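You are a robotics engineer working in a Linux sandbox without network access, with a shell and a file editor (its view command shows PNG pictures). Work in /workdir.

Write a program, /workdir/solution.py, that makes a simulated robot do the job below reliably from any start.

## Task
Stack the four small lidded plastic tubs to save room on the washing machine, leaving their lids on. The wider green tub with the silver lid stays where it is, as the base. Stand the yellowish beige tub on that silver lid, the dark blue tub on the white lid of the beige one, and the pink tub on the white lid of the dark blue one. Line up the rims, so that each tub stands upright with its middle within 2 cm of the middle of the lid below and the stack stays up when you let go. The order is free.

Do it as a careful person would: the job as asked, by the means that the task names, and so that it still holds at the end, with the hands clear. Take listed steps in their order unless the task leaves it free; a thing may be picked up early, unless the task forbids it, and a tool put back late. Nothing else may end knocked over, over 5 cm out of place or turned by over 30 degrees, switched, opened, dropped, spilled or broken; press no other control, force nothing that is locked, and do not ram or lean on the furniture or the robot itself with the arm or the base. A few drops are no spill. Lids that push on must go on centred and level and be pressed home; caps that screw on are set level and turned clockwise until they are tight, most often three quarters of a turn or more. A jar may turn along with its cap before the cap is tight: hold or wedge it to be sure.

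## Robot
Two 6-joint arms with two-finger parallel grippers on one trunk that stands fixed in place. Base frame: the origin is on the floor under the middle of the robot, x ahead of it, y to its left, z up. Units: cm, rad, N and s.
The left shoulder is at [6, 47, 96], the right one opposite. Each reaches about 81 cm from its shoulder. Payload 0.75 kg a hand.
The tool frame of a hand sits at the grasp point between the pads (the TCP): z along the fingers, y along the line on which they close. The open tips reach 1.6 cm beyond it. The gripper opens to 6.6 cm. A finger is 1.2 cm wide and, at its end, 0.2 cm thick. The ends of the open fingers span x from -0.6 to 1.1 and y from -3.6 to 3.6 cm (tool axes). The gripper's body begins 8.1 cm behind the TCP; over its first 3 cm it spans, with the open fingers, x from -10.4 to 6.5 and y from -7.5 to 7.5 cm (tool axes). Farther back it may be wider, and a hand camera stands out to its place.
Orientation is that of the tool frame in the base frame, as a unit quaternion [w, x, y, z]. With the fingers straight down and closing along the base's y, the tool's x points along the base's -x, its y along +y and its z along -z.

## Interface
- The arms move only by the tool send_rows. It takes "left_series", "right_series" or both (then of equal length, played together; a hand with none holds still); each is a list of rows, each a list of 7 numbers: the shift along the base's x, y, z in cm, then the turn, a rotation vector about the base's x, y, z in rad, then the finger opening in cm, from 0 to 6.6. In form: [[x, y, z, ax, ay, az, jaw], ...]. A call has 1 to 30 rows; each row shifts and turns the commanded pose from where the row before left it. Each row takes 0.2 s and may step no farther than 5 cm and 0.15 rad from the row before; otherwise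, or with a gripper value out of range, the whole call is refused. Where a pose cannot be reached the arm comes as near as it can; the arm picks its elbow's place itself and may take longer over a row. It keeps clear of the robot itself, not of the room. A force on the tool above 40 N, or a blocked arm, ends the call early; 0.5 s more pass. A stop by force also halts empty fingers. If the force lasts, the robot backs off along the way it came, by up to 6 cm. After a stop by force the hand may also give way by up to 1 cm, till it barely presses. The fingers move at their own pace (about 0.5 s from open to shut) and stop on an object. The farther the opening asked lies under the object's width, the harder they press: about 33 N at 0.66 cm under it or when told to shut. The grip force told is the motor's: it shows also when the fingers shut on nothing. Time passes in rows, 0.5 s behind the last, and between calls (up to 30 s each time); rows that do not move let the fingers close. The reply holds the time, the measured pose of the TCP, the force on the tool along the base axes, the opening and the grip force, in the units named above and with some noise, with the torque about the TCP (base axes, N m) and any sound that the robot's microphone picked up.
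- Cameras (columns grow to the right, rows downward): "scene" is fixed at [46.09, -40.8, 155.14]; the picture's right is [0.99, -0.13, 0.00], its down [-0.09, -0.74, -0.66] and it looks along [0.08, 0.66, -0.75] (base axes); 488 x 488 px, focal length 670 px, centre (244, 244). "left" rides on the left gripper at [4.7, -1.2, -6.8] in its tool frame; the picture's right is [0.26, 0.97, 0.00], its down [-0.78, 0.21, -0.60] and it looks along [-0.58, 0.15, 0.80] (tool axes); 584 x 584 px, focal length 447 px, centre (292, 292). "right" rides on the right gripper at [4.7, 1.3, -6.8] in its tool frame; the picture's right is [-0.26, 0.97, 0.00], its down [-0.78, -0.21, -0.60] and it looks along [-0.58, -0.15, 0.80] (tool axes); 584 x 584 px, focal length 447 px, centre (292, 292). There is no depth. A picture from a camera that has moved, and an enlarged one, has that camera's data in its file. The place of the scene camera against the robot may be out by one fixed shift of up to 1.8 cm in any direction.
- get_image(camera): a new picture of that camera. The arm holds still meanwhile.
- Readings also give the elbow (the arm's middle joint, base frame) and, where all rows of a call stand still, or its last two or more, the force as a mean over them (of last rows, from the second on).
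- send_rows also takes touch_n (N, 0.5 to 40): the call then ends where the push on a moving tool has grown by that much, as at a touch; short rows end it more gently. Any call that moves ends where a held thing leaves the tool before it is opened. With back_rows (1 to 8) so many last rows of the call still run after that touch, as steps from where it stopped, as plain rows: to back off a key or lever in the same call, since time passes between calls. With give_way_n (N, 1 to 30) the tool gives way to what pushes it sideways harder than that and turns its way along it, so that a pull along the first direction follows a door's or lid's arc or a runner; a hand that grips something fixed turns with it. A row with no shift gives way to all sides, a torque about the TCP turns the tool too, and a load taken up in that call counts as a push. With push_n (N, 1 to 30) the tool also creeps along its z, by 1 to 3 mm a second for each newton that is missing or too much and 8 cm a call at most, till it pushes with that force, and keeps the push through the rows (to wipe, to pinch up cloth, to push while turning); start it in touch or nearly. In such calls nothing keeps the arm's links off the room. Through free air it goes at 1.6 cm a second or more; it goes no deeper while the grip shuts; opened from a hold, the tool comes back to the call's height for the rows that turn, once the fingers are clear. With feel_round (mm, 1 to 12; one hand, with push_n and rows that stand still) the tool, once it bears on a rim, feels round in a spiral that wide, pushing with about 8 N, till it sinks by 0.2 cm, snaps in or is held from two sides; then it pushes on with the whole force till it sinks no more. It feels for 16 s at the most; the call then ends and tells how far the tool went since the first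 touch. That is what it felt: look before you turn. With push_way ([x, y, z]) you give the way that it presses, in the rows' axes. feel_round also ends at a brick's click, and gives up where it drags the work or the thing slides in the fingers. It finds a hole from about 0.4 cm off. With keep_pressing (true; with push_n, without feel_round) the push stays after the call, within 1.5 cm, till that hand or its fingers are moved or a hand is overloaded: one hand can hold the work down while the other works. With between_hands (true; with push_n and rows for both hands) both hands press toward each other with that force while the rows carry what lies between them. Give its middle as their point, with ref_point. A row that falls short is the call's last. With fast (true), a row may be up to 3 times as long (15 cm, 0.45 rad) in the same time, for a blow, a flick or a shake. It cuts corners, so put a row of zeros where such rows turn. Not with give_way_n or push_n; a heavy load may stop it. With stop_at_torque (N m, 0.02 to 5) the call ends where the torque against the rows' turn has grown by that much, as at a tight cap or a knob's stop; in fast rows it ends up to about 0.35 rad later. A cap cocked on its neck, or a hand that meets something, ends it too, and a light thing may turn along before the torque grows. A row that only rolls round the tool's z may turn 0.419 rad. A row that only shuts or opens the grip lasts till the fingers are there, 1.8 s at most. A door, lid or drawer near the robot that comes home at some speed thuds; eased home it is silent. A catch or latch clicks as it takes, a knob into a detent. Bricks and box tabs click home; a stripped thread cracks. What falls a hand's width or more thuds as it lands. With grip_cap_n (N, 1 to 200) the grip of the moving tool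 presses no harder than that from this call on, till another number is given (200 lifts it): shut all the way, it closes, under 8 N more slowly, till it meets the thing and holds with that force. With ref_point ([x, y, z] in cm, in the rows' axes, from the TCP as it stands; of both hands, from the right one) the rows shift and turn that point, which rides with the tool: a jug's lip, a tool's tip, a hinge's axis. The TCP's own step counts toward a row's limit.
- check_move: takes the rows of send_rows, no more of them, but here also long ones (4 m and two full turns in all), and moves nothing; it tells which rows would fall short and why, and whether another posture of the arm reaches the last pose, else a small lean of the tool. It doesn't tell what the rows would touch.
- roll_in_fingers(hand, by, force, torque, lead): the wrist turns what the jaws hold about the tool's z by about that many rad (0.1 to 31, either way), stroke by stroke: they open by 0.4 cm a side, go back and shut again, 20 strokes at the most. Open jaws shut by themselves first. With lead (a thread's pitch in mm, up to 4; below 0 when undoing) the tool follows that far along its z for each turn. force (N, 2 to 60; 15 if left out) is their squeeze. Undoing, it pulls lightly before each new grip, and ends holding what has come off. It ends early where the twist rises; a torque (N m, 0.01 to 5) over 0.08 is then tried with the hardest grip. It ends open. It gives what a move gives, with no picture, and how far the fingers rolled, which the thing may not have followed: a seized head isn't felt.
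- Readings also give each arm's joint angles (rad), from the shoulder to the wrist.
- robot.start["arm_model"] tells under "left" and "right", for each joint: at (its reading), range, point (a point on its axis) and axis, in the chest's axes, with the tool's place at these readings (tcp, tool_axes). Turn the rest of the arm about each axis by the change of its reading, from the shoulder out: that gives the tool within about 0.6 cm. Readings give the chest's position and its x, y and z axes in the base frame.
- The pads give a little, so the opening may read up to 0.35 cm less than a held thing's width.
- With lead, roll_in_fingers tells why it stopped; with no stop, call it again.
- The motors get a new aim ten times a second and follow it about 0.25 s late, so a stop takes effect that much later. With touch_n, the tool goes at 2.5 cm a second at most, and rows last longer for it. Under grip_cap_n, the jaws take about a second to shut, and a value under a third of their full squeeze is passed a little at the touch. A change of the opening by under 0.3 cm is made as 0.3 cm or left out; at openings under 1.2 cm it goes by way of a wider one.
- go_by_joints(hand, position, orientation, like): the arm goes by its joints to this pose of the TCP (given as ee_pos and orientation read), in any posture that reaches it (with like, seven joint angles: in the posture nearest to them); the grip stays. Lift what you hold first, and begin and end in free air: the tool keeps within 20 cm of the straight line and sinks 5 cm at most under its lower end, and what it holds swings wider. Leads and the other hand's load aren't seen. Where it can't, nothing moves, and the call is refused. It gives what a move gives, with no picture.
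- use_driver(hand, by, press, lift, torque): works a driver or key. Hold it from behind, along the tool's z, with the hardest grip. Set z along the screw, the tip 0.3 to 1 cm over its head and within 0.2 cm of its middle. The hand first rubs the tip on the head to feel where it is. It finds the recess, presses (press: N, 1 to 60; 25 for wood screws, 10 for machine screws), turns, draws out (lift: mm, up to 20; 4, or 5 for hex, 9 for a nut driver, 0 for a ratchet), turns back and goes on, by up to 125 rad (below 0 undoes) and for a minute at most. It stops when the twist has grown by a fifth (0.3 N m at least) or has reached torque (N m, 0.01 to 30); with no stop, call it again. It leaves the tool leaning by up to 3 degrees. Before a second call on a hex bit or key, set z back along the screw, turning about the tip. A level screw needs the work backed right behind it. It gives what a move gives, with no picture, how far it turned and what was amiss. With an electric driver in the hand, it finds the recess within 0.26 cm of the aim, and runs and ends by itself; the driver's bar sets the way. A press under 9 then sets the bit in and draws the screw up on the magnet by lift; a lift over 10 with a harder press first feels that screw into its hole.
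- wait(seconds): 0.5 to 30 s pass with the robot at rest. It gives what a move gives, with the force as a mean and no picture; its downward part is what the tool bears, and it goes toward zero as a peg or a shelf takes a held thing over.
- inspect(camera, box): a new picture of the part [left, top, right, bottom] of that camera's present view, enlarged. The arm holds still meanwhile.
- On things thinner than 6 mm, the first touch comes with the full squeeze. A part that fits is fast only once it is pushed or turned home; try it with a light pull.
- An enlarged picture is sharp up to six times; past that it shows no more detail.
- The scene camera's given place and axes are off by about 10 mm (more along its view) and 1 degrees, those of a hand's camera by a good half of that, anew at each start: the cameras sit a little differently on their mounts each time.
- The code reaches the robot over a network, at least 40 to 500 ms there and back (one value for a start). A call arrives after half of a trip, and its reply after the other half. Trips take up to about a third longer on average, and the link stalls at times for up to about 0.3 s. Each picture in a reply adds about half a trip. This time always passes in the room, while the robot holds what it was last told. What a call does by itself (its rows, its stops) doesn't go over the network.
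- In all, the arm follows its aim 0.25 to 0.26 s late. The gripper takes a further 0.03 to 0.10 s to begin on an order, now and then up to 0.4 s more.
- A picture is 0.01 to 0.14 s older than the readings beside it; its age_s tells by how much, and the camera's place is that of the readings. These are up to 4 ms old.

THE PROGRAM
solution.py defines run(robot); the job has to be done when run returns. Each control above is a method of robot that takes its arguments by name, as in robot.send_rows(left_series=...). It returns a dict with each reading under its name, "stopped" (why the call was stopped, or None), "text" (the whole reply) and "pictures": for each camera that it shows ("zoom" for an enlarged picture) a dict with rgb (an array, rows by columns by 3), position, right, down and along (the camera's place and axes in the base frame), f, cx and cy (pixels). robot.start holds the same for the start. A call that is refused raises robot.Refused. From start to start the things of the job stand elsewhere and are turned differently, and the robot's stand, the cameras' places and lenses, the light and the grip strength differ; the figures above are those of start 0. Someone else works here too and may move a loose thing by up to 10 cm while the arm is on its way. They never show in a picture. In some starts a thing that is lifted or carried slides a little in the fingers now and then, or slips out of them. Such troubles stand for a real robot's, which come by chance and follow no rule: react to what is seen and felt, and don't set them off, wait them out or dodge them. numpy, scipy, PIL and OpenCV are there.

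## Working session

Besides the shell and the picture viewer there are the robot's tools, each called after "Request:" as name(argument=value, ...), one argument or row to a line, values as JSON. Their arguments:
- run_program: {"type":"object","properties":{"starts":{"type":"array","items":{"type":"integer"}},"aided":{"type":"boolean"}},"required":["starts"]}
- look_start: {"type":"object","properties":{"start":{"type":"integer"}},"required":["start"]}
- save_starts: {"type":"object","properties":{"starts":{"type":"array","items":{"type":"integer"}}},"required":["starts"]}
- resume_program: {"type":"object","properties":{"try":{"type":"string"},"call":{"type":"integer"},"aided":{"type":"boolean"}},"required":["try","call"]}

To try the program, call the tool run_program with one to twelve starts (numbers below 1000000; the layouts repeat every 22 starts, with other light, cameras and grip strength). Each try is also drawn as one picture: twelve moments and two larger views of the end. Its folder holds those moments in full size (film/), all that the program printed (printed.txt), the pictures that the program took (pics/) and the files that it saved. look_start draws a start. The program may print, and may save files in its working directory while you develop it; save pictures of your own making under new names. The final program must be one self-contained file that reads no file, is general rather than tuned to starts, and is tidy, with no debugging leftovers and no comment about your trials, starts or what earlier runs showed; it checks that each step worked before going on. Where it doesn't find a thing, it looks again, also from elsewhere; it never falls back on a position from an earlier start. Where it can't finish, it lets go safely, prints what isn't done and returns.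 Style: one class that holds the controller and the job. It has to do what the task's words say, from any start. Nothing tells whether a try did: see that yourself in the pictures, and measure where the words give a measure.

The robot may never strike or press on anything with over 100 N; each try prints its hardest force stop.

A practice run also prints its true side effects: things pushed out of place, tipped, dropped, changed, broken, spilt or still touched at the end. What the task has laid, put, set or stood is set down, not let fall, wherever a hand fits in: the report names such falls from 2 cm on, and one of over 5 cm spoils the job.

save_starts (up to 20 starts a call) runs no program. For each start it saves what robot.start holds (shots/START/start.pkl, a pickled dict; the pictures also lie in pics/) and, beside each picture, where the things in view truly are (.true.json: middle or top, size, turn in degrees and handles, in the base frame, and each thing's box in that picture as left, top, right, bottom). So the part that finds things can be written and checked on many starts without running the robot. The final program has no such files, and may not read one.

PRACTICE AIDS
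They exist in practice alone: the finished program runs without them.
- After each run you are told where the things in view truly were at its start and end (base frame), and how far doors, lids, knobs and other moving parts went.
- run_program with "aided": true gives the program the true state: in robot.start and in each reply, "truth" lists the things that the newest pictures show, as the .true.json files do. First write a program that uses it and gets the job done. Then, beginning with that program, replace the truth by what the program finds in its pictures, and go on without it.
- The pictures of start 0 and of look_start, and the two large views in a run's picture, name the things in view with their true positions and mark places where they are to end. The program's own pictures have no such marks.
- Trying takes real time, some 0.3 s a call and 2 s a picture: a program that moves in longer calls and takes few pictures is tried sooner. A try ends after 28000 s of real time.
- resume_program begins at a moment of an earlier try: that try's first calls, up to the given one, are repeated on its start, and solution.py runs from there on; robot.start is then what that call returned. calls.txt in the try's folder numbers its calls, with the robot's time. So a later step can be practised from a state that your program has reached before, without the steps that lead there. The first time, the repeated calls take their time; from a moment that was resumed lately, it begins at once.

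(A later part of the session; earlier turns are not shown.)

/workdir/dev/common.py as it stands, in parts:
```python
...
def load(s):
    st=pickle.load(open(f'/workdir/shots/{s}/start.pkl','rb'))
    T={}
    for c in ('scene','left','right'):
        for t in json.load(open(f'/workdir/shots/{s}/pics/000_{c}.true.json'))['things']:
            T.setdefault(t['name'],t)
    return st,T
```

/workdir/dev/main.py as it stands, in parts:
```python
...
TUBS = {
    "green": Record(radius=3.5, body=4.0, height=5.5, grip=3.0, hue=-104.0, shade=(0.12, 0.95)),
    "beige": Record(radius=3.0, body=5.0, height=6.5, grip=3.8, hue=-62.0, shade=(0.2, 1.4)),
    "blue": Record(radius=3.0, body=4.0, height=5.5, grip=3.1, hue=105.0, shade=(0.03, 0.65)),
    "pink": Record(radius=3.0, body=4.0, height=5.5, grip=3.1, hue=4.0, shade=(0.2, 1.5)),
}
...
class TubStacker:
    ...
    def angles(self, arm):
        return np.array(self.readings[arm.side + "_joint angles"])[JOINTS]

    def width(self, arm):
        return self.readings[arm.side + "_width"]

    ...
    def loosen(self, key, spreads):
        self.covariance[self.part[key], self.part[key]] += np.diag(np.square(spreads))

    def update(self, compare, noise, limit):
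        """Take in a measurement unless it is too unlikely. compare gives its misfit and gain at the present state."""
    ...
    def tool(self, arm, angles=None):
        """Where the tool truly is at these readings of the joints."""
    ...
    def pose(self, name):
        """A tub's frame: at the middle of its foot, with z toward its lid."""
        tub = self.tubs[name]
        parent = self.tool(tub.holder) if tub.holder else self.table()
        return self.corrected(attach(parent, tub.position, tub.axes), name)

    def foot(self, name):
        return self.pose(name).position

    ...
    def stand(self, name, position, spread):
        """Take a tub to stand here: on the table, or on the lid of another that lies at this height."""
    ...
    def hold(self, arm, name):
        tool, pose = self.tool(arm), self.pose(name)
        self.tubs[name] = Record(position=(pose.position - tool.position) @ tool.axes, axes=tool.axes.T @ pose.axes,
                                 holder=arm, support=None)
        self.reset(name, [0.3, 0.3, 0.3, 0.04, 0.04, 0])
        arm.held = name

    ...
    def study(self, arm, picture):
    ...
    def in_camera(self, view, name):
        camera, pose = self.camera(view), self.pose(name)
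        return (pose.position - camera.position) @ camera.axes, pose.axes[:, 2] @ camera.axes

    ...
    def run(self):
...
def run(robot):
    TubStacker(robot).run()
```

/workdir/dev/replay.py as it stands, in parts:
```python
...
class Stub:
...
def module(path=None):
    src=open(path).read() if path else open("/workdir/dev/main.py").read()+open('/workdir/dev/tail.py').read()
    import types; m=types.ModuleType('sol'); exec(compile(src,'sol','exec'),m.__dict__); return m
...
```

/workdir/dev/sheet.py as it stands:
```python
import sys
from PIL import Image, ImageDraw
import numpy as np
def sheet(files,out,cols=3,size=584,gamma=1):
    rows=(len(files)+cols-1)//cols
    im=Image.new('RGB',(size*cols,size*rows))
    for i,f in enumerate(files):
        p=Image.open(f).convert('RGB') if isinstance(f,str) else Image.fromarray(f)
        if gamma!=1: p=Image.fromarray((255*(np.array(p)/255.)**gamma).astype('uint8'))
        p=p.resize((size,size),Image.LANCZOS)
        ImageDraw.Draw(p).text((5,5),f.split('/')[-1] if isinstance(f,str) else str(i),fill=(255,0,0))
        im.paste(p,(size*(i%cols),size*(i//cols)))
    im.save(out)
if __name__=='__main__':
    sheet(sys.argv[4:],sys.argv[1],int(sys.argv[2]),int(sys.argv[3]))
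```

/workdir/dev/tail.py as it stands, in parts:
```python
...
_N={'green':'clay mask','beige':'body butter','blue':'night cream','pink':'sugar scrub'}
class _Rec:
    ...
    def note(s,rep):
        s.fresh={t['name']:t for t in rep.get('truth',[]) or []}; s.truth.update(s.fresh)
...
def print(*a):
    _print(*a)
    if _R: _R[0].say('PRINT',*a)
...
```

```bash
cd /workdir/runs/010_start0 && sed -e 's/\[[-0-9., ]*\] e\[/ e[/g' trace.txt | cut -c1-200 | sed -n '96,118p;160,176p;226,244p'
```

```text
[82] PLAN blue beige : blue -> beige left tilt 59.0 risk 1.92 goal [64.3, 4.6, 96.7] cpu 0.0
[83] move left t 124.8 [57.6, 19.6, 94.5] err(rad,lat,z) [-0.15, -0.22, 0.4] lean [-0.4, -0.2] q [0.49, 0.36, 1.8, 0.01, -0.1, 0.01] F [-13.0, 8.1, 2.4] w 6.61
[84] look right blue e[-0.3, 1.3, -0.3]; green e[-0.1, 1.3, -0.4]; pink e[-0.1, 1.0, -0.3] | gr(0.91 0.86 1.00 d0.18 a0.6) REJ:be(0.84 0.82 1.00 d3.53 a3.7) REJ:be*(0.84 0.82 1.00 d1.41 a3.8) REJ:be*(
[85] look left blue e[-0.3, 1.2, -0.2]; green e[-0.1, 1.3, -0.3] | gr(0.98 1.00 0.43 d0.46 a1.8) bl(0.69 0.77 0.40 d0.18 a0.3)
[86] move left t 127.9 [57.6, 19.6, 91.6] err(rad,lat,z) [-0.07, 0.12, -0.2] lean [0.2, 0.0] q [0.48, 0.43, 1.82, -0.0, -0.18, 0.03] F [2.1, -2.9, 5.2] w 6.61
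[87] look left blue e[-0.4, 1.3, -0.3]; green e[-0.1, 1.3, -0.4] | gr(0.98 0.94 0.67 d0.85 a0.9) bl(0.99 0.76 0.67 d0.17 a0.4)
[88] move left t 130.3 [59.3, 18.7, 90.1] err(rad,lat,z) [-0.11, 0.07, -0.08] lean [0.1, 0.1] q [0.48, 0.51, 1.74, -0.02, -0.18, 0.04] F [-12.6, 7.9, 3.4] w 6.61
[89] look left green e[-0.0, 1.3, -0.5] | gr(1.00 0.96 0.56 d0.74 a1.7) REJ:bl(1.00 0.84 0.74 d0.14 a3.5) REJ:bl*(1.00 0.84 0.74 d0.23 a3.7)
[90] look right blue e[-0.4, 1.3, -0.4]; green e[-0.0, 1.3, -0.5]; pink e[-0.1, 1.0, -0.3] | gr(0.91 0.89 1.00 d0.06 a0.7) REJ:be(0.82 0.79 1.00 d3.61 a3.6) REJ:be*(0.82 0.79 1.00 d1.45 a3.6) REJ:be*(
[91] move left t 134.3 [62.0, 17.3, 87.7] err(rad,lat,z) [0.1, -0.08, 0.15] lean [-0.3, 0.1] q [0.49, 0.64, 1.59, -0.0, -0.17, 0.03] F [-17.1, 7.5, 3.1] w 6.61
[92] look left blue e[-0.4, 1.3, -0.4] | bl(0.92 0.94 0.45 d0.09 a1.8)
[93] jaw left 0.0 5.81 19.5 F [-9.5, 5.5, 3.3]
[94] look left blue e[-0.4, 1.4, -0.4] | bl(0.92 0.81 0.66 d0.10 a1.7)
[94]     hold [0.05, 0.16, -0.16] tilt 59.9 side 1.2 lean [1.3, 0.6] w 5.81
[95] move left t 138.6 [61.8, 17.2, 86.6] err(rad,lat,z) [0.04, -0.13, 0.61] lean [-0.2, 0.0] q [0.49, 0.59, 1.59, 0.04, -0.14, -0.04] F [17.0, -7.5, -9.6] w 5.93
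[96] look left green e[-0.0, 1.3, -0.5] | gr(0.98 1.00 0.48 d0.65 a0.9)
[97] look right green e[-0.0, 1.3, -0.5]; pink e[-0.1, 1.0, -0.4] | gr(0.91 0.79 1.00 d0.03 a0.9) REJ:be(0.85 0.78 1.00 d3.62 a3.6) REJ:bl(0.46 0.98 0.66 d2.63 a2.3) pi(0.90 0.99 1.00 d0.03 a0.4)
[97] PRINT Setback: the blue tub is not where it was.
[98] look left green e[-0.0, 1.3, -0.5] | gr(0.98 1.00 0.49 d0.20 a0.5)
[99] look right green e[-0.0, 1.3, -0.5]; pink e[-0.1, 1.0, -0.4] | gr(0.91 0.80 1.00 d0.06 a1.0) REJ:be(0.86 0.79 1.00 d3.65 a3.6) REJ:be*(0.86 0.79 1.00 d1.46 a3.6) REJ:be*(0.82 0.79 1.00 d1.46 a3.6
[99] PRINT Setback: the blue tub is not where it was.
[100] look left green e[-0.0, 1.3, -0.6] | gr(0.98 0.98 0.48 d0.19 a0.5)
[101] look right green e[-0.0, 1.3, -0.6]; pink e[-0.1, 1.0, -0.4] | gr(0.91 0.78 1.00 d0.03 a0.8) REJ:be(0.85 0.81 1.00 d3.65 a3.6) REJ:be*(0.85 0.81 1.00 d1.46 a3.6) REJ:be*(0.81 0.82 1.00 d1.46 a3.
[132] look left blue e[-0.4, 1.3, -0.4]; green e[-0.1, 1.3, -0.5] | gr(0.98 0.94 0.67 d0.74 a0.6) bl(0.99 0.72 0.66 d0.10 a0.5)
[133] move left t 178.1 [59.2, 18.7, 90.0] err(rad,lat,z) [0.05, -0.05, 0.14] lean [-0.1, 0.2] q [0.49, 0.51, 1.74, 0.0, -0.18, 0.02] F [-13.8, 9.8, 2.2] w 6.61
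[134] look left blue e[-0.4, 1.3, -0.4]; green e[-0.1, 1.3, -0.5] | gr(1.00 0.95 0.61 d0.68 a1.0) bl(1.00 0.87 0.65 d0.08 a2.8)
[135] move left t 181.3 [61.8, 17.3, 87.7] err(rad,lat,z) [-0.03, -0.17, -0.12] lean [0.1, 0.0] q [0.49, 0.63, 1.6, 0.01, -0.17, 0.01] F [-15.2, 8.1, 3.3] w 6.61
[136] look left blue e[-0.1, 1.2, -0.4] | bl(0.97 0.79 0.48 d0.32 a1.6)
[137] jaw left 0.0 5.85 19.5 F [-15.5, 8.4, 3.6]
[138] look left blue e[-0.3, 1.5, -0.4] | bl(0.94 0.76 0.68 d0.37 a2.0)
[138]     hold [0.12, 0.13, -0.12] tilt 60.2 side 1.2 lean [1.6, 0.4] w 5.85
[139] move left t 185.1 [61.7, 17.1, 86.6] err(rad,lat,z) [0.06, -0.16, 0.42] lean [-0.0, -0.0] q [0.5, 0.59, 1.59, 0.01, -0.14, -0.01] F [19.6, -8.2, -7.4] w 5.85
[140] look left blue e[-0.3, 1.4, -0.3] tilt2; green e[-0.1, 1.3, -0.6] | gr(0.99 0.96 0.55 d0.46 a0.6) bl(0.89 0.72 0.84 d0.09 a1.3)
[140]     hold [0.05, 0.1, -0.16] tilt 60.1 side 0.2 lean [-0.5, -0.9] w 5.85
[141] STOP stopped in row 6 (left hand): the held thing left the tool; the commanded pose is now the measured one | ['t: 187.6']
[141] move left t 187.6 [64.1, 4.9, 99.5] err(rad,lat,z) [-7.64, 9.41, -5.37] lean [-1.3, 0.1] q [0.5, 0.47, 1.54, 0.02, 0.0, -0.0] F [5.7, -2.6, 1.5] w 2.85
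[141] PRINT Setback: the left arm was stopped in row 6 (left hand): the held thing left the tool; the commanded pose is now the measured one.
[142] jaw left 6.6 6.57 0.2 F [-1.6, 0.2, -1.8]
[143] move left t 193.4 [40.0, 22.0, 108.5] err(rad,lat,z) [0.49, 0.35, 1.48] lean [-2.4, 0.4] q [0.65, -0.06, 1.56, -0.0, 1.15, 0.08] F [3.2, -0.9, -7.0] w 6.57
[144] look left beige e[-0.1, 1.2, -0.5]; blue e[-0.3, 1.3, -0.5]; green e[-0.1, 1.3, -0.6]; pink e[-0.1, 1.0, -0.4] | gr(0.90 0.98 1.00 d1.42 a3.6) be(0.83 0.77 1.00 d1.58 a2.2) bl*(0.87 0.99 1.00 d0
[179] look right green e[-0.1, 1.3, -0.5]; pink e[-0.1, 1.0, -0.4] | gr(0.93 0.88 1.00 d0.22 a0.6) REJ:be(0.83 0.78 1.00 d3.73 a3.7) REJ:be*(0.74 0.80 1.00 d1.47 a3.6) REJ:bl(0.50 1.00 0.71 d2.50 a1.6
[180] look left  | 
[180] PRINT Setback: the beige tub is not where it was.
[181] look left  | 
[183] move left t 245.2 [64.0, 4.7, 102.8] err(rad,lat,z) [0.02, -0.07, -2.17] lean [-3.3, 3.1] q [0.65, 0.9, 0.42, -0.0, 0.87, 0.06] F [-25.7, 18.5, -10.4] w 5.81
[184] look left blue e[0.2, 1.1, 3.0] tilt2 | bl(0.93 0.89 0.76 d0.16 a1.4)
[184]     hold [0.78, -0.0, 0.14] tilt 46.4 side -1.1 lean [-4.2, 2.3] w 5.81
[185] STOP stopped in row 10 (left hand): the force on the tool passed its limit at 40 N (the readings are from after the stop); the commanded pose is now the measured one | ['t: 248.0', 'stops so far
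[185] move left t 248.0 [62.5, 16.2, 87.5] err(rad,lat,z) [7.77, -8.71, 13.89] lean [-3.4, 3.4] q [0.65, 0.91, 0.37, -0.0, 0.92, 0.1] F [5.2, -3.3, 4.9] w 5.81
[185] PRINT Setback: the left arm was stopped in row 10 (left hand): the force on the tool passed its limit at 40 N (the readings are from after the stop); the commanded pose is now the measured one.
[186] look left blue e[0.2, 1.2, -0.1] tilt6 | bl(1.00 0.84 0.62 d0.38 a2.1)
[186]     hold [1.05, 0.08, 0.3] tilt 44.8 side -0.6 lean [-4.5, 4.6] w 5.81
[187] move left t 252.2 [63.7, 4.6, 103.1] err(rad,lat,z) [-1.61, -0.24, -5.1] lean [0.0, 0.3] q [0.65, 0.9, 0.45, -0.0, 0.96, 0.08] F [28.1, -21.9, 2.5] w 5.81
[188] look left blue e[0.0, 1.3, -0.2] tilt1 | bl(0.98 0.90 0.62 d0.04 a0.2)
[188]     hold [1.07, 0.07, 0.32] tilt 44.9 side -0.5 lean [0.2, 0.3] w 5.81
[189] STOP stopped in row 24 (left hand): the force on the tool passed its limit at 40 N (the readings are from after the stop); the commanded pose is now the measured one | ['t: 257.8', 'stops so far
[189] move left t 257.8 [62.5, 16.2, 87.5] err(rad,lat,z) [2.25, -2.43, 14.9] lean [1.7, -0.2] q [0.55, 0.72, 0.62, -0.0, 0.99, 0.08] F [-9.9, 7.9, -2.9] w 5.81
[189] PRINT Setback: the left arm was stopped in row 24 (left hand): the force on the tool passed its limit at 40 N (the readings are from after the stop); the commanded pose is now the measured one.
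[190] look left blue e[-0.2, 1.5, -0.3] tilt2 | bl(0.99 0.96 0.61 d0.16 a0.2)
```

```bash
cd /workdir/runs/010_start6 && sed -e 's/\[[-0-9., ]*\] e\[/ e[/g' trace.txt | cut -c1-200 | sed -n '21,75p'
```

```text
[20] PLAN beige green : beige -> pink right tilt 38.0 risk 1.0 goal [54.1, -11.0, 90.3] cpu 1.9
[21] move right t 52.0 [59.7, -21.1, 95.4] err(rad,lat,z) [-0.09, -0.01, 0.19] lean [-0.1, -0.2] q [0.44, 0.44, 1.43, 0.0, 0.64, -0.06] F [-15.7, -6.8, 0.4] w 6.6
[22] look left blue e[0.3, 1.3, -0.1]; green e[0.6, 1.3, -0.2]; pink e[0.6, 1.0, -0.1] | gr(0.96 0.94 0.69 d0.48 a1.7) bl(0.91 0.98 1.00 d0.10 a0.8) pi(0.99 1.00 0.62 d1.12 a3.7)
[23] look right beige e[0.5, 1.0, 0.0]; green e[0.4, 1.1, -0.0] | gr(1.00 0.97 0.42 d0.36 a0.8) be(0.88 1.00 0.64 d0.24 a0.3)
[24] move right t 54.7 [59.5, -21.2, 92.6] err(rad,lat,z) [-0.13, 0.0, -0.43] lean [0.4, -0.0] q [0.44, 0.48, 1.49, 0.01, 0.55, -0.07] F [2.4, 2.7, 6.9] w 6.6
[25] look right beige e[0.5, 1.0, -0.0] | be(0.92 0.74 1.00 d0.02 a0.8)
[26] move right t 57.4 [61.3, -20.4, 91.0] err(rad,lat,z) [0.12, -0.09, 0.03] lean [0.0, 0.3] q [0.44, 0.57, 1.39, -0.0, 0.56, -0.07] F [-17.3, -8.1, 0.4] w 6.6
[27] look right beige e[0.4, 0.9, -0.0] | be(0.88 0.79 0.86 d0.09 a0.3)
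[28] move right t 60.7 [63.9, -19.1, 88.8] err(rad,lat,z) [0.11, 0.22, 0.15] lean [-0.0, -0.1] q [0.44, 0.69, 1.24, -0.0, 0.58, -0.06] F [-19.7, -9.8, 0.1] w 6.6
[29] look right beige e[0.5, 0.9, -0.0] | be(0.94 0.79 0.72 d0.07 a0.5)
[30] move right t 62.4 [64.0, -19.1, 88.8] err(rad,lat,z) [-0.07, 0.17, -0.19] lean [0.0, -0.0] q [0.44, 0.69, 1.25, -0.01, 0.57, -0.05] F [3.0, 0.9, 5.0] w 6.6
[31] look right beige e[0.5, 0.9, -0.0] | be(0.93 0.93 0.78 d0.05 a1.3)
[32] jaw right 0.0 5.86 19.5 F [2.1, 1.3, 6.3]
[33] look right beige e[0.5, 0.9, 0.0] | be(0.94 0.97 0.74 d0.13 a1.2)
[33]     hold [-0.26, 0.04, -0.23] tilt 36.7 side 0.6 lean [-1.2, -0.2] w 5.86
[34] move right t 66.8 [64.0, -19.0, 87.0] err(rad,lat,z) [0.1, -0.17, 0.74] lean [-1.0, -0.5] q [0.44, 0.66, 1.21, -0.01, 0.64, -0.03] F [0.7, -0.2, -10.2] w 5.83
[35] look right beige e[0.4, 0.9, -0.0] tilt1 | REJ:be(0.62 0.91 0.60 d1.95 a0.8) be*(0.62 0.91 0.60 d1.95 a0.8)
[35]     hold [0.92, 0.09, 1.31] tilt 37.0 side -0.2 lean [-0.4, -1.1] w 5.83
[36] move right t 71.2 [53.7, -11.3, 93.5] err(rad,lat,z) [-0.05, 0.22, -0.03] lean [0.6, -0.1] q [0.63, 0.43, 1.34, 0.0, 0.77, -0.06] F [19.3, 13.6, -0.9] w 5.95
[37] look right  | 
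[38] look left blue e[0.1, 1.1, -0.0]; green e[0.3, 1.0, -0.0]; pink e[0.4, 0.8, -0.0] | gr(0.95 0.98 0.69 d0.32 a1.5) bl(0.90 0.99 1.00 d0.15 a0.9) pi(0.98 1.00 0.63 d0.88 a3.0)
[38] PRINT Setback: the beige tub is not where it was.
[39] look right  | 
[40] look left blue e[0.1, 1.1, -0.0]; green e[0.3, 1.0, -0.0]; pink e[0.4, 0.8, -0.0] | gr(0.95 0.98 0.69 d0.34 a1.5) bl(0.89 0.99 1.00 d0.12 a0.8) pi(0.98 1.00 0.64 d0.98 a3.0)
[40] PRINT Setback: the beige tub is not where it was.
[41] look right  | 
[42] look left blue e[0.1, 1.1, -0.0]; green e[0.4, 1.0, -0.0]; pink e[0.4, 0.8, 0.0] | gr(0.95 0.95 0.69 d0.37 a1.4) bl(0.90 0.99 1.00 d0.10 a0.9) pi(0.98 1.00 0.63 d0.93 a2.9)
[42] PRINT Setback: the beige tub is not where it was.
[43] look right  | 
[44] move right t 75.6 [53.6, -11.1, 95.5] err(rad,lat,z) [0.13, -0.07, 0.37] lean [-0.5, 0.0] q [0.63, 0.41, 1.29, -0.01, 0.82, -0.06] F [1.4, 0.3, -9.8] w 5.95
[45] look right blue e[0.1, 1.1, -0.0] | REJ:be(0.53 0.68 0.66 d1.03 a9.7) bl(0.97 1.00 0.54 d0.27 a0.8)
[46] move right t 80.5 [63.9, -19.1, 88.0] err(rad,lat,z) [-0.01, 0.02, 0.3] lean [0.2, -0.1] q [0.44, 0.64, 1.16, -0.01, 0.73, -0.05] F [3.2, 1.9, 4.6] w 5.95
[47] look right  | 
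[48] look left blue e[0.1, 1.1, -0.0]; green e[0.4, 1.1, -0.0]; pink e[0.4, 0.8, 0.0] | gr(0.95 0.94 0.69 d0.26 a1.3) bl(0.91 0.99 1.00 d0.02 a0.8) pi(0.97 0.98 0.66 d1.01 a2.9)
[49] joint right t 83.0 [64.1, -19.1, 92.4] err [0.12, -0.0, 1.01] q [0.44, 0.65, 1.19, -0.01, 0.66, -0.05] F [4.7, 2.8, 8.8] w 5.95
[50] look right  | 
[51] look left blue e[0.1, 1.1, -0.0]; green e[0.4, 1.1, -0.0]; pink e[0.4, 0.8, 0.0] | gr(0.95 0.97 0.69 d0.23 a1.2) bl(0.90 0.98 1.00 d0.01 a0.7) pi(0.97 1.00 0.66 d1.19 a3.1)
[52] joint right t 85.2 [64.4, -19.0, 92.2] err [0.19, -0.06, 0.88] q [0.44, 0.65, 1.21, -0.01, 0.63, -0.05] F [7.7, 3.4, 9.3] w 5.92
[53] look right  | 
[54] look left blue e[0.1, 1.1, 0.0]; green e[0.4, 1.1, 0.0]; pink e[0.4, 0.8, 0.0] | gr(0.96 0.92 0.69 d0.33 a1.2) bl(0.90 0.98 1.00 d0.02 a0.7) pi(0.97 1.00 0.66 d1.34 a3.2)
[55] move right t 87.7 [63.9, -19.1, 88.0] err(rad,lat,z) [0.09, -0.05, 0.2] lean [-0.5, -0.4] q [0.44, 0.64, 1.18, -0.01, 0.7, -0.05] F [-0.1, 0.5, -11.0] w 5.92
[56] look right  | 
[57] look left blue e[0.1, 1.1, 0.0]; green e[0.4, 1.1, 0.0]; pink e[0.4, 0.8, 0.0] | gr(0.96 0.94 0.69 d0.32 a1.1) bl(0.90 0.99 1.00 d0.06 a0.8) pi(0.97 1.00 0.66 d1.15 a2.9)
[58] joint right t 90.5 [64.1, -19.2, 92.1] err [0.01, 0.01, 0.78] q [0.44, 0.65, 1.21, -0.01, 0.64, -0.05] F [4.3, 2.3, 7.5] w 5.92
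[59] look right  | 
[60] look left blue e[0.1, 1.1, 0.0]; green e[0.4, 1.1, 0.0]; pink e[0.4, 0.8, 0.0] | gr(0.96 0.94 0.69 d0.25 a1.1) bl(0.90 0.98 1.00 d0.05 a0.8) pi(0.97 1.00 0.66 d1.25 a3.1)
[61] joint right t 92.5 [64.2, -19.1, 92.0] err [0.15, -0.0, 0.66] q [0.44, 0.65, 1.23, -0.01, 0.61, -0.05] F [11.2, 6.1, 8.8] w 5.92
[62] look right beige e[0.5, 1.0, 0.1] tilt5 | be(0.75 0.92 0.51 d1.34 a3.0)
[62]     hold [1.84, -0.11, 2.2] tilt 35.1 side 2.0 lean [-5.0, -0.1] w 5.92
[63] look left blue e[0.1, 1.1, 0.0]; green e[0.4, 1.1, 0.0]; pink e[0.4, 0.8, 0.0] | gr(0.96 0.92 0.69 d0.31 a1.2) bl(0.90 0.98 1.00 d0.02 a0.9) pi(0.96 1.00 0.66 d1.23 a3.0)
[64] joint right t 94.7 [64.3, -19.1, 92.0] err [0.08, 0.02, 0.66] q [0.44, 0.65, 1.23, -0.01, 0.6, -0.06] F [5.8, 2.7, 9.0] w 5.95
[65] look right beige e[0.5, 0.9, 0.1] tilt4 | be(0.83 0.95 0.50 d0.11 a1.8)
[65]     hold [1.91, -0.1, 2.22] tilt 36.4 side 1.7 lean [-4.2, 0.0] w 5.95
[66] look left blue e[0.1, 1.1, 0.0]; green e[0.4, 1.0, 0.0]; pink e[0.4, 0.8, 0.0] | gr(0.96 0.94 0.69 d0.29 a1.2) bl(0.90 0.98 1.00 d0.02 a0.8) pi(0.97 1.00 0.66 d1.12 a2.8)
[67] joint right t 97.1 [64.5, -19.1, 91.9] err [0.12, -0.09, 0.76] q [0.43, 0.65, 1.24, -0.0, 0.56, -0.06] F [8.1, 4.6, 9.4] w 5.92
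```

```bash
cd /workdir/dev && cat > slides.py <<'E'
import pickle,sys,numpy as np
from scipy.spatial.transform import Rotation as R
N={'green':'clay mask','beige':'body butter','blue':'night cream','pink':'sugar scrub'}
for p in sys.argv[1:]:
    L=pickle.load(open(p+'/log.pkl','rb')); print(p); held={}; rd=dict(L[0][2]); T={}
    for i,(n,k,rep) in enumerate(L):
        rd.update(rep); fresh={t['name']:t for t in rep.get('truth',[]) or []}; T.update(fresh)
        for s in ('left','right'):
            pos=np.array(rd[s+'_ee_pos']); q=rd[s+'_orientation']; A=R.from_quat([*q[1:],q[0]]).as_matrix(); w=rd[s+'_width']
            if s+'_series' in k:
                jaw=k[s+'_series'][-1][6]
                if jaw==0 and s not in held:
                    nm=min(N,key=lambda m:np.linalg.norm(np.array(T[N[m]+' jar']['centre'])-pos)); held[s]=[nm,None,[]]
                if s in held and (jaw>0 or 'left the' in (rep.get('stopped') or '')):
                    print('  ',s,held[s][0],' '.join(held[s][2]),'| LOST@%d'%i if jaw==0 else '| open@%d'%i); del held[s]
            if s in held and N[held[s][0]]+' jar' in fresh:
                t=fresh[N[held[s][0]]+' jar']; d=(np.array(t['centre'])-pos)@A
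                if held[s][1] is None: held[s][1]=d; held[s][2].append('@%d'%i); held[s].append(d)
                elif np.linalg.norm(d-held[s][3])>0.35:
                    e=A@(d-held[s][1]); held[s][3]=d; held[s][2].append('[%d z%.1f h%.1f tilt%s w%.2f]'%(i,e[2],np.hypot(*e[:2]),t.get('tilt'),w))
E
python slides.py ../runs/010_start0 ../runs/010_start6 ../runs/010_start7 ../runs/010_start14 | cut -c1-330
```

```text
../runs/010_start0
   right beige @32 [36 z-0.0 h0.4 tilt1 w5.89] | open@46
   left beige @64 | open@77
   left blue @93 [95 z-2.4 h0.1 tilt0 w5.93] | open@123
   left blue @137 | LOST@141
   left blue @157 [161 z-0.2 h0.7 tilt3 w5.85] [162 z-0.5 h0.6 tilt5 w5.85] [175 z-0.8 h0.9 tilt1 w5.81] [177 z-0.3 h1.4 tilt3 w5.81] [179 z1.5 h1.3 tilt6 w5.81] [180 z3.8 h1.2 tilt9 w5.81] [181 z3.0 h1.1 tilt8 w5.81] [182 z-0.2 h1.1 tilt6 w5.81] [183 z-4.7 h1.3 tilt2 w5.81] [185 z-1.7 h1.1 tilt6 w5.81] [189 z-1.4 h1.0 tilt2 w5.
   left blue @225 [229 z-0.3 h0.7 tilt2 w5.55] [252 z-0.1 h0.4 tilt4 w5.55] | open@264
   left blue @279 [283 z-0.1 h0.7 tilt3 w5.85] [305 z-0.1 h0.3 tilt4 w5.81] [315 z-0.1 h0.1 tilt3 w5.81] | open@318
   left blue @336 [340 z-1.0 h0.7 tilt7 w5.81] [346 z-1.6 h0.9 tilt7 w5.81] [348 z-2.0 h0.9 tilt5 w5.81] | LOST@353
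../runs/010_start6
   right beige @32 [34 z-1.9 h0.1 tilt1 w5.83] [36 z-3.1 h0.7 tilt16 w5.95] [52 z-3.1 h0.4 tilt12 w5.92] [61 z-3.2 h0.1 tilt5 w5.92] [70 z-3.1 h0.2 tilt1 w5.92] | open@73
   right beige @91 [99 z-0.3 h0.2 tilt1 w5.83] [222 z0.0 h0.1 tilt3 w5.83] | open@237
   right beige @254 | LOST@258
   right beige @282 | open@376
   left blue @408 | LOST@410
   left blue @445 [456 z-0.1 h0.4 tilt1 w5.83] [466 z0.0 h0.2 tilt2 w5.83] [472 z-0.5 h0.3 tilt4 w5.83] | open@481
   left blue @521 | LOST@524
   left blue @559 [567 z0.0 h0.4 tilt1 w5.80] [589 z-0.0 h0.2 tilt1 w5.74] [598 z0.1 h0.9 tilt0 w5.52] | open@601
   left blue @675 | open@691
../runs/010_start7
   left pink @30 | open@43
   left beige @65 | open@79
   left blue @94 | open@110
   left pink @124 | open@138
../runs/010_start14
   right beige @30 | open@43
   left beige @57 | open@86
   left blue @102 | open@163
   left blue @181 | open@227
   left blue @242 | open@279
   left blue @294 | open@368
   left blue @383 | open@426
   left blue @443 | open@480
   left blue @497 | open@540
   left blue @557 | open@594
   left blue @609 | open@652
   left blue @671 | open@705
   left blue @720 | open@790
   left blue @807 | open@847
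   left blue @862 | open@917
   left blue @934 | open@977
   left blue @994 | open@1031
```

```bash
cd /workdir/runs/010_start0 && sed -e 's/\[[-0-9., ]*\] e\[/ e[/g' trace.txt | cut -c1-200 | awk -F'[][]' '$2>=336 && $2<=357'; cd ../010_start6;  sed -e 's/\[[-0-9., ]*\] e\[/ e[/g' trace.txt | cut -c1-200 | awk -F'[][]' '($2>=254 && $2<=262)||($2>=408 && $2<=415)||($2>=521 && $2<=528)'
```

```text
[336] jaw left 0.0 5.81 19.3 F [-11.2, 6.0, 4.1]
[337] look left blue e[-0.3, 1.3, -0.4] | bl(0.94 0.81 0.66 d0.05 a1.9)
[337]     hold [0.05, 0.02, -0.04] tilt 59.7 side 0.9 lean [1.5, 0.7] w 5.81
[338] move left t 470.1 [62.4, 16.5, 86.6] err(rad,lat,z) [0.1, 0.0, 0.4] lean [-0.7, -0.3] q [0.5, 0.61, 1.55, 0.02, -0.12, -0.03] F [18.1, -9.0, -9.9] w 5.81
[339] look left blue e[-0.4, 1.3, -0.3] tilt3; green e[0.0, 1.1, -0.5] | gr(0.99 1.00 0.48 d0.47 a1.0) bl(0.90 0.71 0.85 d0.10 a1.6)
[339]     hold [-0.02, 0.05, -0.07] tilt 59.6 side -0.2 lean [-1.4, -1.3] w 5.81
[341] move left t 478.2 [64.0, 4.8, 99.6] err(rad,lat,z) [0.07, 0.25, -0.43] lean [-0.3, -0.6] q [0.63, 0.74, 0.88, -0.0, 0.44, 0.04] F [-8.6, 5.6, 1.0] w 5.81
[342] look left blue e[-0.2, 1.4, -0.3] tilt7 | REJ:bl(0.68 0.94 0.64 d1.08 a9.5) bl*(0.68 0.94 0.64 d1.08 a9.5)
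[342]     hold [1.02, 0.04, 0.27] tilt 50.1 side -0.8 lean [-8.4, 4.4] w 5.81
[343] look right blue e[-0.1, 1.2, -0.4] tilt7; green e[-0.0, 1.1, -0.5]; pink e[-0.1, 0.9, -0.4] | gr(0.92 0.88 1.00 d0.13 a0.9) REJ:be(0.83 0.78 1.00 d3.06 a5.5) bl(0.98 1.00 0.43 d0.63 a2.5) pi(0.9
[343]     hold [0.98, 0.04, 0.38] tilt 50.6 side -1.1 lean [-8.2, 3.9] w 5.81
[344] look left blue e[-0.1, 1.2, -0.4] tilt7 | bl(0.99 0.88 0.65 d0.08 a1.5)
[344]     hold [1.01, 0.04, 0.4] tilt 51.2 side -0.8 lean [-7.6, 3.9] w 5.81
[344] PRINT Setback: the beige tub is not where it was.
[345] look left blue e[-0.1, 1.2, -0.4] tilt7 | bl(0.99 0.90 0.65 d0.06 a1.0)
[345]     hold [1.04, 0.04, 0.44] tilt 51.8 side -0.4 lean [-6.9, 3.8] w 5.81
[347] move left t 489.5 [64.5, 4.7, 99.9] err(rad,lat,z) [-0.14, -0.25, -0.96] lean [0.6, 0.4] q [0.64, 0.91, 0.45, -0.0, 0.84, 0.08] F [5.8, -4.2, 4.7] w 5.81
[348] look left  | REJ:bl(0.94 0.73 0.61 d0.82 a3.5)
[349] look right green e[-0.0, 1.2, -0.5]; pink e[-0.1, 0.9, -0.4] | gr(0.92 0.90 1.00 d0.13 a0.8) REJ:be(0.83 0.76 1.00 d2.85 a6.0) REJ:bl(0.96 1.00 0.35 d1.18 a4.9) pi(0.90 0.96 1.00 d0.18 a0.3)
[349] PRINT Setback: the blue tub is not where it was.
[350] look left blue e[0.3, 1.0, -0.4] tilt5 | REJ:bl(0.87 0.81 0.66 d0.97 a3.4) bl*(0.87 0.81 0.66 d0.97 a3.4)
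[350]     hold [1.76, 0.11, 1.08] tilt 48.4 side -0.5 lean [-2.3, 2.2] w 5.81
[351] move left t 493.3 [64.5, 4.5, 100.0] err(rad,lat,z) [-1.35, -0.17, -1.25] lean [-0.2, 0.9] q [0.64, 0.87, 0.47, -0.0, 0.9, 0.08] F [-26.3, 20.0, -10.1] w 5.81
[352] look left blue e[0.1, 1.1, -0.3] tilt3 | bl(0.94 0.92 0.62 d0.47 a2.7)
[352]     hold [1.58, 0.07, 0.74] tilt 46.3 side -0.5 lean [-2.0, 2.0] w 5.81
[353] STOP stopped in row 12 (left hand): the held thing left the tool; the commanded pose is now the measured one | ['t: 497.0', 'stops so far: 2, the hardest at 40 N']
[353] move left t 497.0 [63.6, 5.1, 99.5] err(rad,lat,z) [-0.9, -0.11, 0.07] lean [-0.7, 1.0] q [0.64, 0.9, 0.39, -0.0, 0.98, 0.08] F [4.9, -2.6, -0.2] w 2.85
[353] PRINT Setback: the left arm was stopped in row 12 (left hand): the held thing left the tool; the commanded pose is now the measured one.
[354] jaw left 6.6 6.61 0.0 F [-20.3, 15.8, -6.8]
[356] move left t 503.3 [40.1, 21.9, 108.6] err(rad,lat,z) [7.16, 0.14, 3.77] lean [-8.4, 6.3] q [0.65, 0.09, 1.35, -0.01, 1.08, 0.13] F [11.0, -8.7, 3.9] w 6.61
[356] PRINT Setback: the left arm is held up on its way.
[357] move left t 505.5 [40.1, 21.9, 108.6] err(rad,lat,z) [7.36, 0.1, 3.7] lean [-8.4, 6.4] q [0.66, 0.09, 1.34, -0.01, 1.08, 0.14] F [16.7, -11.0, 7.8] w 6.61
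[357] PRINT Setback: the left arm is held up on its way.
[254] jaw right 0.0 5.83 19.1 F [-14.1, -8.1, 1.5]
[255] look right beige e[0.4, 1.1, -0.1] | be(0.85 0.96 0.66 d0.18 a1.8)
[255]     hold [-0.14, 0.01, -0.14] tilt 48.0 side 0.6 lean [-1.8, -0.3] w 5.83
[256] move right t 304.6 [64.9, -19.3, 86.9] err(rad,lat,z) [0.1, 0.4, 0.62] lean [0.3, -1.8] q [0.43, 0.63, 1.37, -0.02, 0.32, 0.02] F [-0.5, 0.7, -11.4] w 5.83
[257] look right beige e[0.3, 1.1, -0.1] tilt3 | be(0.87 0.91 0.70 d0.12 a1.0)
[257]     hold [-0.06, 0.03, -0.15] tilt 48.6 side 0.5 lean [0.9, -1.6] w 5.83
[258] STOP stopped in row 6 (right hand): the held thing left the tool; the commanded pose is now the measured one | ['t: 307.1']
[258] move right t 307.1 [65.6, -6.1, 93.3] err(rad,lat,z) [-6.28, -11.4, 0.02] lean [-0.4, 0.4] q [0.43, 0.55, 1.3, -0.02, 0.47, -0.04] F [11.5, 4.7, 2.4] w 3.16
[258] PRINT Setback: the right arm was stopped in row 6 (right hand): the held thing left the tool; the commanded pose is now the measured one.
[259] jaw right 6.6 6.54 0.0 F [3.4, 2.1, 1.8]
[260] move right t 313.3 [41.1, -22.8, 108.9] err(rad,lat,z) [0.06, -0.49, 1.49] lean [-1.2, -0.9] q [0.57, -0.06, 1.56, 0.0, 1.25, -0.08] F [11.9, 6.9, 3.3] w 6.54
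[261] look left blue e[0.2, 1.2, -0.2]; green e[0.4, 1.1, -0.2]; pink e[0.5, 1.0, -0.2] | gr(0.96 0.95 0.70 d0.12 a0.5) bl(0.90 0.99 1.00 d0.07 a0.3) pi(0.96 1.00 0.70 d0.50 a1.3)
[262] look right beige e[0.5, 1.1, -0.1]; blue e[0.2, 1.2, -0.2]; green e[0.4, 1.1, -0.1]; pink e[0.5, 1.0, -0.1] | gr(0.92 0.92 1.00 d0.39 a1.1) be*(0.89 0.97 1.00 d0.21 a1.1) bl(0.90 0.98 0.45 d0.34
[262] PLAN beige green : beige -> green right tilt 56.0 risk 1.44 goal [65.8, -5.8, 90.4] cpu 0.0
[408] jaw left 0.0 5.86 19.1 F [-15.7, 11.5, 1.1]
[409] look left blue e[-0.1, 1.0, -0.2] | bl(0.94 0.86 0.44 d0.28 a2.2)
[409]     hold [0.01, -0.1, 0.02] tilt 44.6 side 0.1 lean [-1.9, 1.0] w 5.86
[410] STOP stopped in row 10 (left hand): the held thing left the tool; the commanded pose is now the measured one | ['t: 513.5']
[410] move left t 513.5 [63.8, 7.2, 86.8] err(rad,lat,z) [0.71, 0.02, 2.6] lean [-1.7, 1.3] q [0.59, 0.87, 0.85, 0.0, 0.61, 0.2] F [-17.3, 11.2, -5.3] w 3.78
[410] PRINT Setback: the left arm was stopped in row 10 (left hand): the held thing left the tool; the commanded pose is now the measured one.
[411] jaw left 6.6 6.57 0.0 F [-14.3, 8.2, -3.7]
[413] move left t 522.5 [40.5, 16.6, 108.8] err(rad,lat,z) [0.14, -0.14, 2.51] lean [-1.8, 1.6] q [0.74, 0.08, 1.34, -0.01, 1.28, 0.35] F [13.3, -10.4, 7.3] w 6.57
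[413] PRINT Setback: the left arm is held up on its way.
[414] look left green e[0.1, 1.1, -0.3]; pink e[0.4, 1.1, -0.3] | gr(0.95 1.00 0.65 d0.48 a1.9) REJ:be(0.85 0.76 0.67 d5.92 a0.8) REJ:be*(0.82 0.81 0.67 d8.36 a0.6) pi(0.91 0.97 1.00 d0.78 a1.6)
[415] look right blue e[0.1, 1.1, -0.3]; green e[0.1, 1.1, -0.3]; pink e[0.4, 1.1, -0.3] | gr(0.90 0.88 1.00 d1.49 a2.6) bl*(0.88 0.97 1.00 d1.89 a2.9) pi(0.87 0.98 1.00 d0.07 a1.1)
[521] jaw left 0.0 5.83 19.4 F [-20.0, 11.6, 2.8]
[522] look left  | 
[523] look right beige e[0.2, 1.0, -0.1]; blue e[0.3, 1.3, -0.2]; green e[0.1, 1.1, -0.1]; pink e[0.4, 1.1, -0.1] | gr(0.92 0.88 1.00 d1.76 a1.8) be(0.80 0.78 1.00 d1.30 a5.5) bl(0.66 0.89 0.74 d2.84 
[523]     hold [-0.05, 0.37, 0.0] tilt 59.0 side -0.7 lean [0.1, -0.1] w 5.83
[524] STOP stopped in row 7 (left hand): the held thing left the tool; the commanded pose is now the measured one | ['t: 699.6']
[524] move left t 699.6 [66.7, 6.5, 86.8] err(rad,lat,z) [0.64, 0.36, 2.28] lean [-2.8, -1.5] q [0.57, 0.9, 0.92, 0.01, 0.26, 0.11] F [1.1, -1.1, 0.9] w 2.42
[524] PRINT Setback: the left arm was stopped in row 7 (left hand): the held thing left the tool; the commanded pose is now the measured one.
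[525] jaw left 6.6 6.54 0.0 F [7.6, -5.9, 1.3]
[527] move left t 709.6 [40.5, 16.6, 108.9] err(rad,lat,z) [0.73, 0.72, 0.8] lean [-1.3, -1.5] q [0.73, 0.11, 1.35, -0.0, 1.29, 0.27] F [-0.2, 1.5, -10.0] w 6.54
[528] look left green e[0.1, 1.1, -0.1]; pink e[0.4, 1.1, -0.1] | gr(0.95 0.97 0.65 d0.07 a1.6) REJ:be(0.81 0.83 0.69 d5.68 a1.8) REJ:be*(0.81 0.83 0.69 d8.11 a1.9) REJ:be*(0.78 0.85 0.69 d8.12 a2.0) 
```

```bash
cd /workdir/dev && cat > score.py <<'E'
"""score.py [-v] run[:upto] ... : feed logged pictures to the filter and score it against the truth"""
from replay import *
from multiprocessing import Pool
import collections,time,cv2
cv2.setNumThreads(1)
V='-v' in sys.argv
def feed(M,path,upto,hook=None):
    L=pickle.load(open(path+'/log.pkl','rb'))[:upto]; r=M._Rec(Stub(L)); C=collections.Counter(); bad=[]; errs=[]; tilts=[]
    class J(M._Dbg):
        def track(s,view,name):
            if hook: hook(s,view,name,len(r.log)-1,L)
            s._n=len(s._fits); o=super().track(view,name)
            if o is not None:
                t=s.tubs[name]; kind='held' if t.holder is view.arm else 'carried' if t.holder else 'on' if t.support else 'near' if s.in_camera(view,name)[0][2]<17 else 'far'
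                res='miss' if not o else 'ok' if len(s._fits)-s._n==1 and '*' not in s._fits[-1] else 'reloc'
                C[kind,res]+=1
                if res!='ok': bad.append('%d:%s%s%s'%(len(r.log)-1,name[:2],kind[0],'' if res=='miss' else '*'))
            return o
    j=J(r)
    for i,(n,k,rep) in enumerate(L[1:],1):
        r.note(rep); r.log.append(None)
        if 'refused' in rep: continue
        if n=='get_image':
            a=j.arms[k['camera']]
            if a.held: j.loosen(a.held,[0.1,0.1,0.1,0.015,0.015,0])
            for nm in j.tubs:
                if not j.tubs[nm].holder and np.linalg.norm(j.foot(nm)+3*M.UP-j.tool(a).position)<7: j.loosen(nm,[.15,.15,0,0,0,0])
            v=j.study(a,rep['pictures'][k['camera']])
            if i>20 and 'green' in j.tubs:
                T=r.truth; e=lambda nm:(lambda p:p.position+p.axes[:,2]*M.TUBS[nm].body/2-T[M._N[nm]+' jar']['centre'])(j.pose(nm))
                for nm in v.seen-{'green'}:
                    if M._N[nm]+' jar' in r.fresh:
                        d=np.linalg.norm(e(nm)-e('green')); errs.append(d)
                        if d>0.7: bad.append('E%d:%s%.1f'%(i,nm[:2],d))
                        if j.tubs[nm].holder: tilts.append(np.degrees(np.arccos(min(j.pose(nm).axes[2,2],1)))-(r.fresh[M._N[nm]+' jar'].get('tilt') or 0))
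        else:
            old={s:j.angles(a) for s,a in j.arms.items()}; j.readings.update(rep)
            for s,a in j.arms.items():
                if s+'_series' in k:
                    j.loosen(s+' joints',0.0005+0.004*np.minimum(np.abs(j.angles(a)-old[s]),0.5)); jaw=k[s+'_series'][-1][6]; w=j.width(a)
                    if a.held and w<4.5: del j.tubs[a.held]; a.held=None
                    elif a.held and jaw>0: nm,f=a.held,j.foot(a.held); a.held=None; j.stand(nm,f,0.5)
                    elif not a.held and jaw==0 and w>4.5: j.hold(a,min(j.tubs,key=lambda nm:np.linalg.norm(j.foot(nm)+3*M.UP-j.tool(a).position)))
    return j,r,C,bad,errs,tilts
def one(arg):
    path,_,upto=arg.partition(':'); M=module(); t=time.time()
    j,r,C,bad,errs,tilts=feed(M,'../runs/'+path,int(upto or 9999))
    open('/tmp/tr_%s.txt'%path,'w').write('\n'.join(r.lines))
    return '%s %.0fs '%(path,time.time()-t)+' '.join('%s %d/%d/%d'%(k,C[k,'ok'],C[k,'reloc'],C[k,'miss']) for k in('far','near','on','held','carried'))+' | err med %.2f p95 %.2f tilt rms %.1f'%(np.median(errs),np.percentile(errs,95),np.sqrt(np.mean(np.square(tilts or [0]))))+('\n     '+' '.join(bad[:45]) if V else '')
if __name__=='__main__':
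    with Pool(2) as p:
        for o in p.imap(one,[a for a in sys.argv[1:] if a!='-v']): print(o,flush=True)
E
export OMP_NUM_THREADS=1 OPENBLAS_NUM_THREADS=1; python score.py -v 010_start0:240 010_start6:300 010_start7 010_start14:200
```

```text
010_start0 30s far 151/0/1 near 32/0/5 on 19/0/30 held 40/2/12 carried 13/1/8 | err med 0.27 p95 0.43 tilt rms 1.1
     35:grf 76:bec 84:beo 89:bln 90:beo 96:blh 97:beo 97:blc 98:blh 99:beo 99:blc 100:blh 101:beo 101:blc 102:blh 104:grn 104:blh 106:blh 107:beo 107:blc 109:blh 110:beo 110:blc 112:blh 113:beo 113:blc 115:blh 116:beo 116:blc* 118:grn 119:beo 122:beo 127:beo 129:beo 145:beo 147:beo 150:bln 151:beo 155:bln 156:beo 163:blh* 164:beo 171:beo 172:beo 174:blh
010_start6 27s far 251/0/0 near 22/0/0 on 0/0/0 held 37/3/36 carried 13/3/2 | err med 0.16 p95 1.90 tilt rms 1.7
     35:beh* 37:beh 39:beh 41:beh 43:beh 45:beh 47:beh 50:beh 53:beh 56:beh 59:beh 104:bec* E104:be3.1 106:beh E107:be2.6 E108:be2.4 110:beh E111:be2.1 E112:be2.0 114:beh 115:bec E116:be1.6 118:beh* 127:bec* E127:be3.8 128:beh E129:be4.4 131:beh 132:bec 133:beh 135:beh 138:beh 141:beh 144:beh 147:beh 150:beh 153:beh 156:beh 159:beh 162:beh 165:beh 168:beh 171:beh 174:beh 176:beh
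010_start7 13s far 92/0/1 near 18/0/0 on 31/0/1 held 21/0/0 carried 13/0/0 | err med 0.05 p95 0.12 tilt rms 0.7
     51:blf 86:beo
010_start14 25s far 131/0/5 near 17/0/3 on 8/0/27 held 48/3/0 carried 18/6/5 | err med 0.14 p95 0.39 tilt rms 2.4
     16:blf 36:bec 39:bec 42:bec 46:beo 69:bec* E69:be2.2 89:pif 90:beo 92:beo 97:bln 108:beo 108:blc* 115:beo 122:beo 128:grn 129:beo 132:beo 135:beo 135:blc* E135:bl2.4 137:grf 137:beo 138:beo 141:beo 144:beo 144:blc* E144:bl2.6 146:grf 146:beo 146:blh* 147:beo 147:blc* E147:bl2.8 149:grf 149:beo 150:beo 150:blc 153:beo 156:beo 159:beo 162:beo 162:blc 168:beo 170:beo
```

```bash
cd /workdir/dev && export OMP_NUM_THREADS=1; python show.py ../runs/010_start0 96:bl 97:bl 89:bl 174:bl 76:be 150:bl && cp a.png a0.png && python show.py ../runs/010_start6 35:be 37:be 104:be 115:be 127:be 132:be && cp a.png a6.png
```

```text
Setback: the blue tub is not where it was.
Setback: the blue tub is not where it was.
Setback: the blue tub is not where it was.
Setback: the left arm was stopped in row 6 (left hand): the held thing left the tool; the commanded pose is now the measured one.
Setback: the beige tub is not where it was.
Setback: the beige tub is not where it was.
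end 
Setback: the beige tub is not where it was.
Setback: the beige tub is not where it was.
Setback: the beige tub is not where it was.
Setback: the beige tub is not where it was.
Setback: the beige tub does not get down onto its place.
Setback: the beige tub is not where it was.
end 
```

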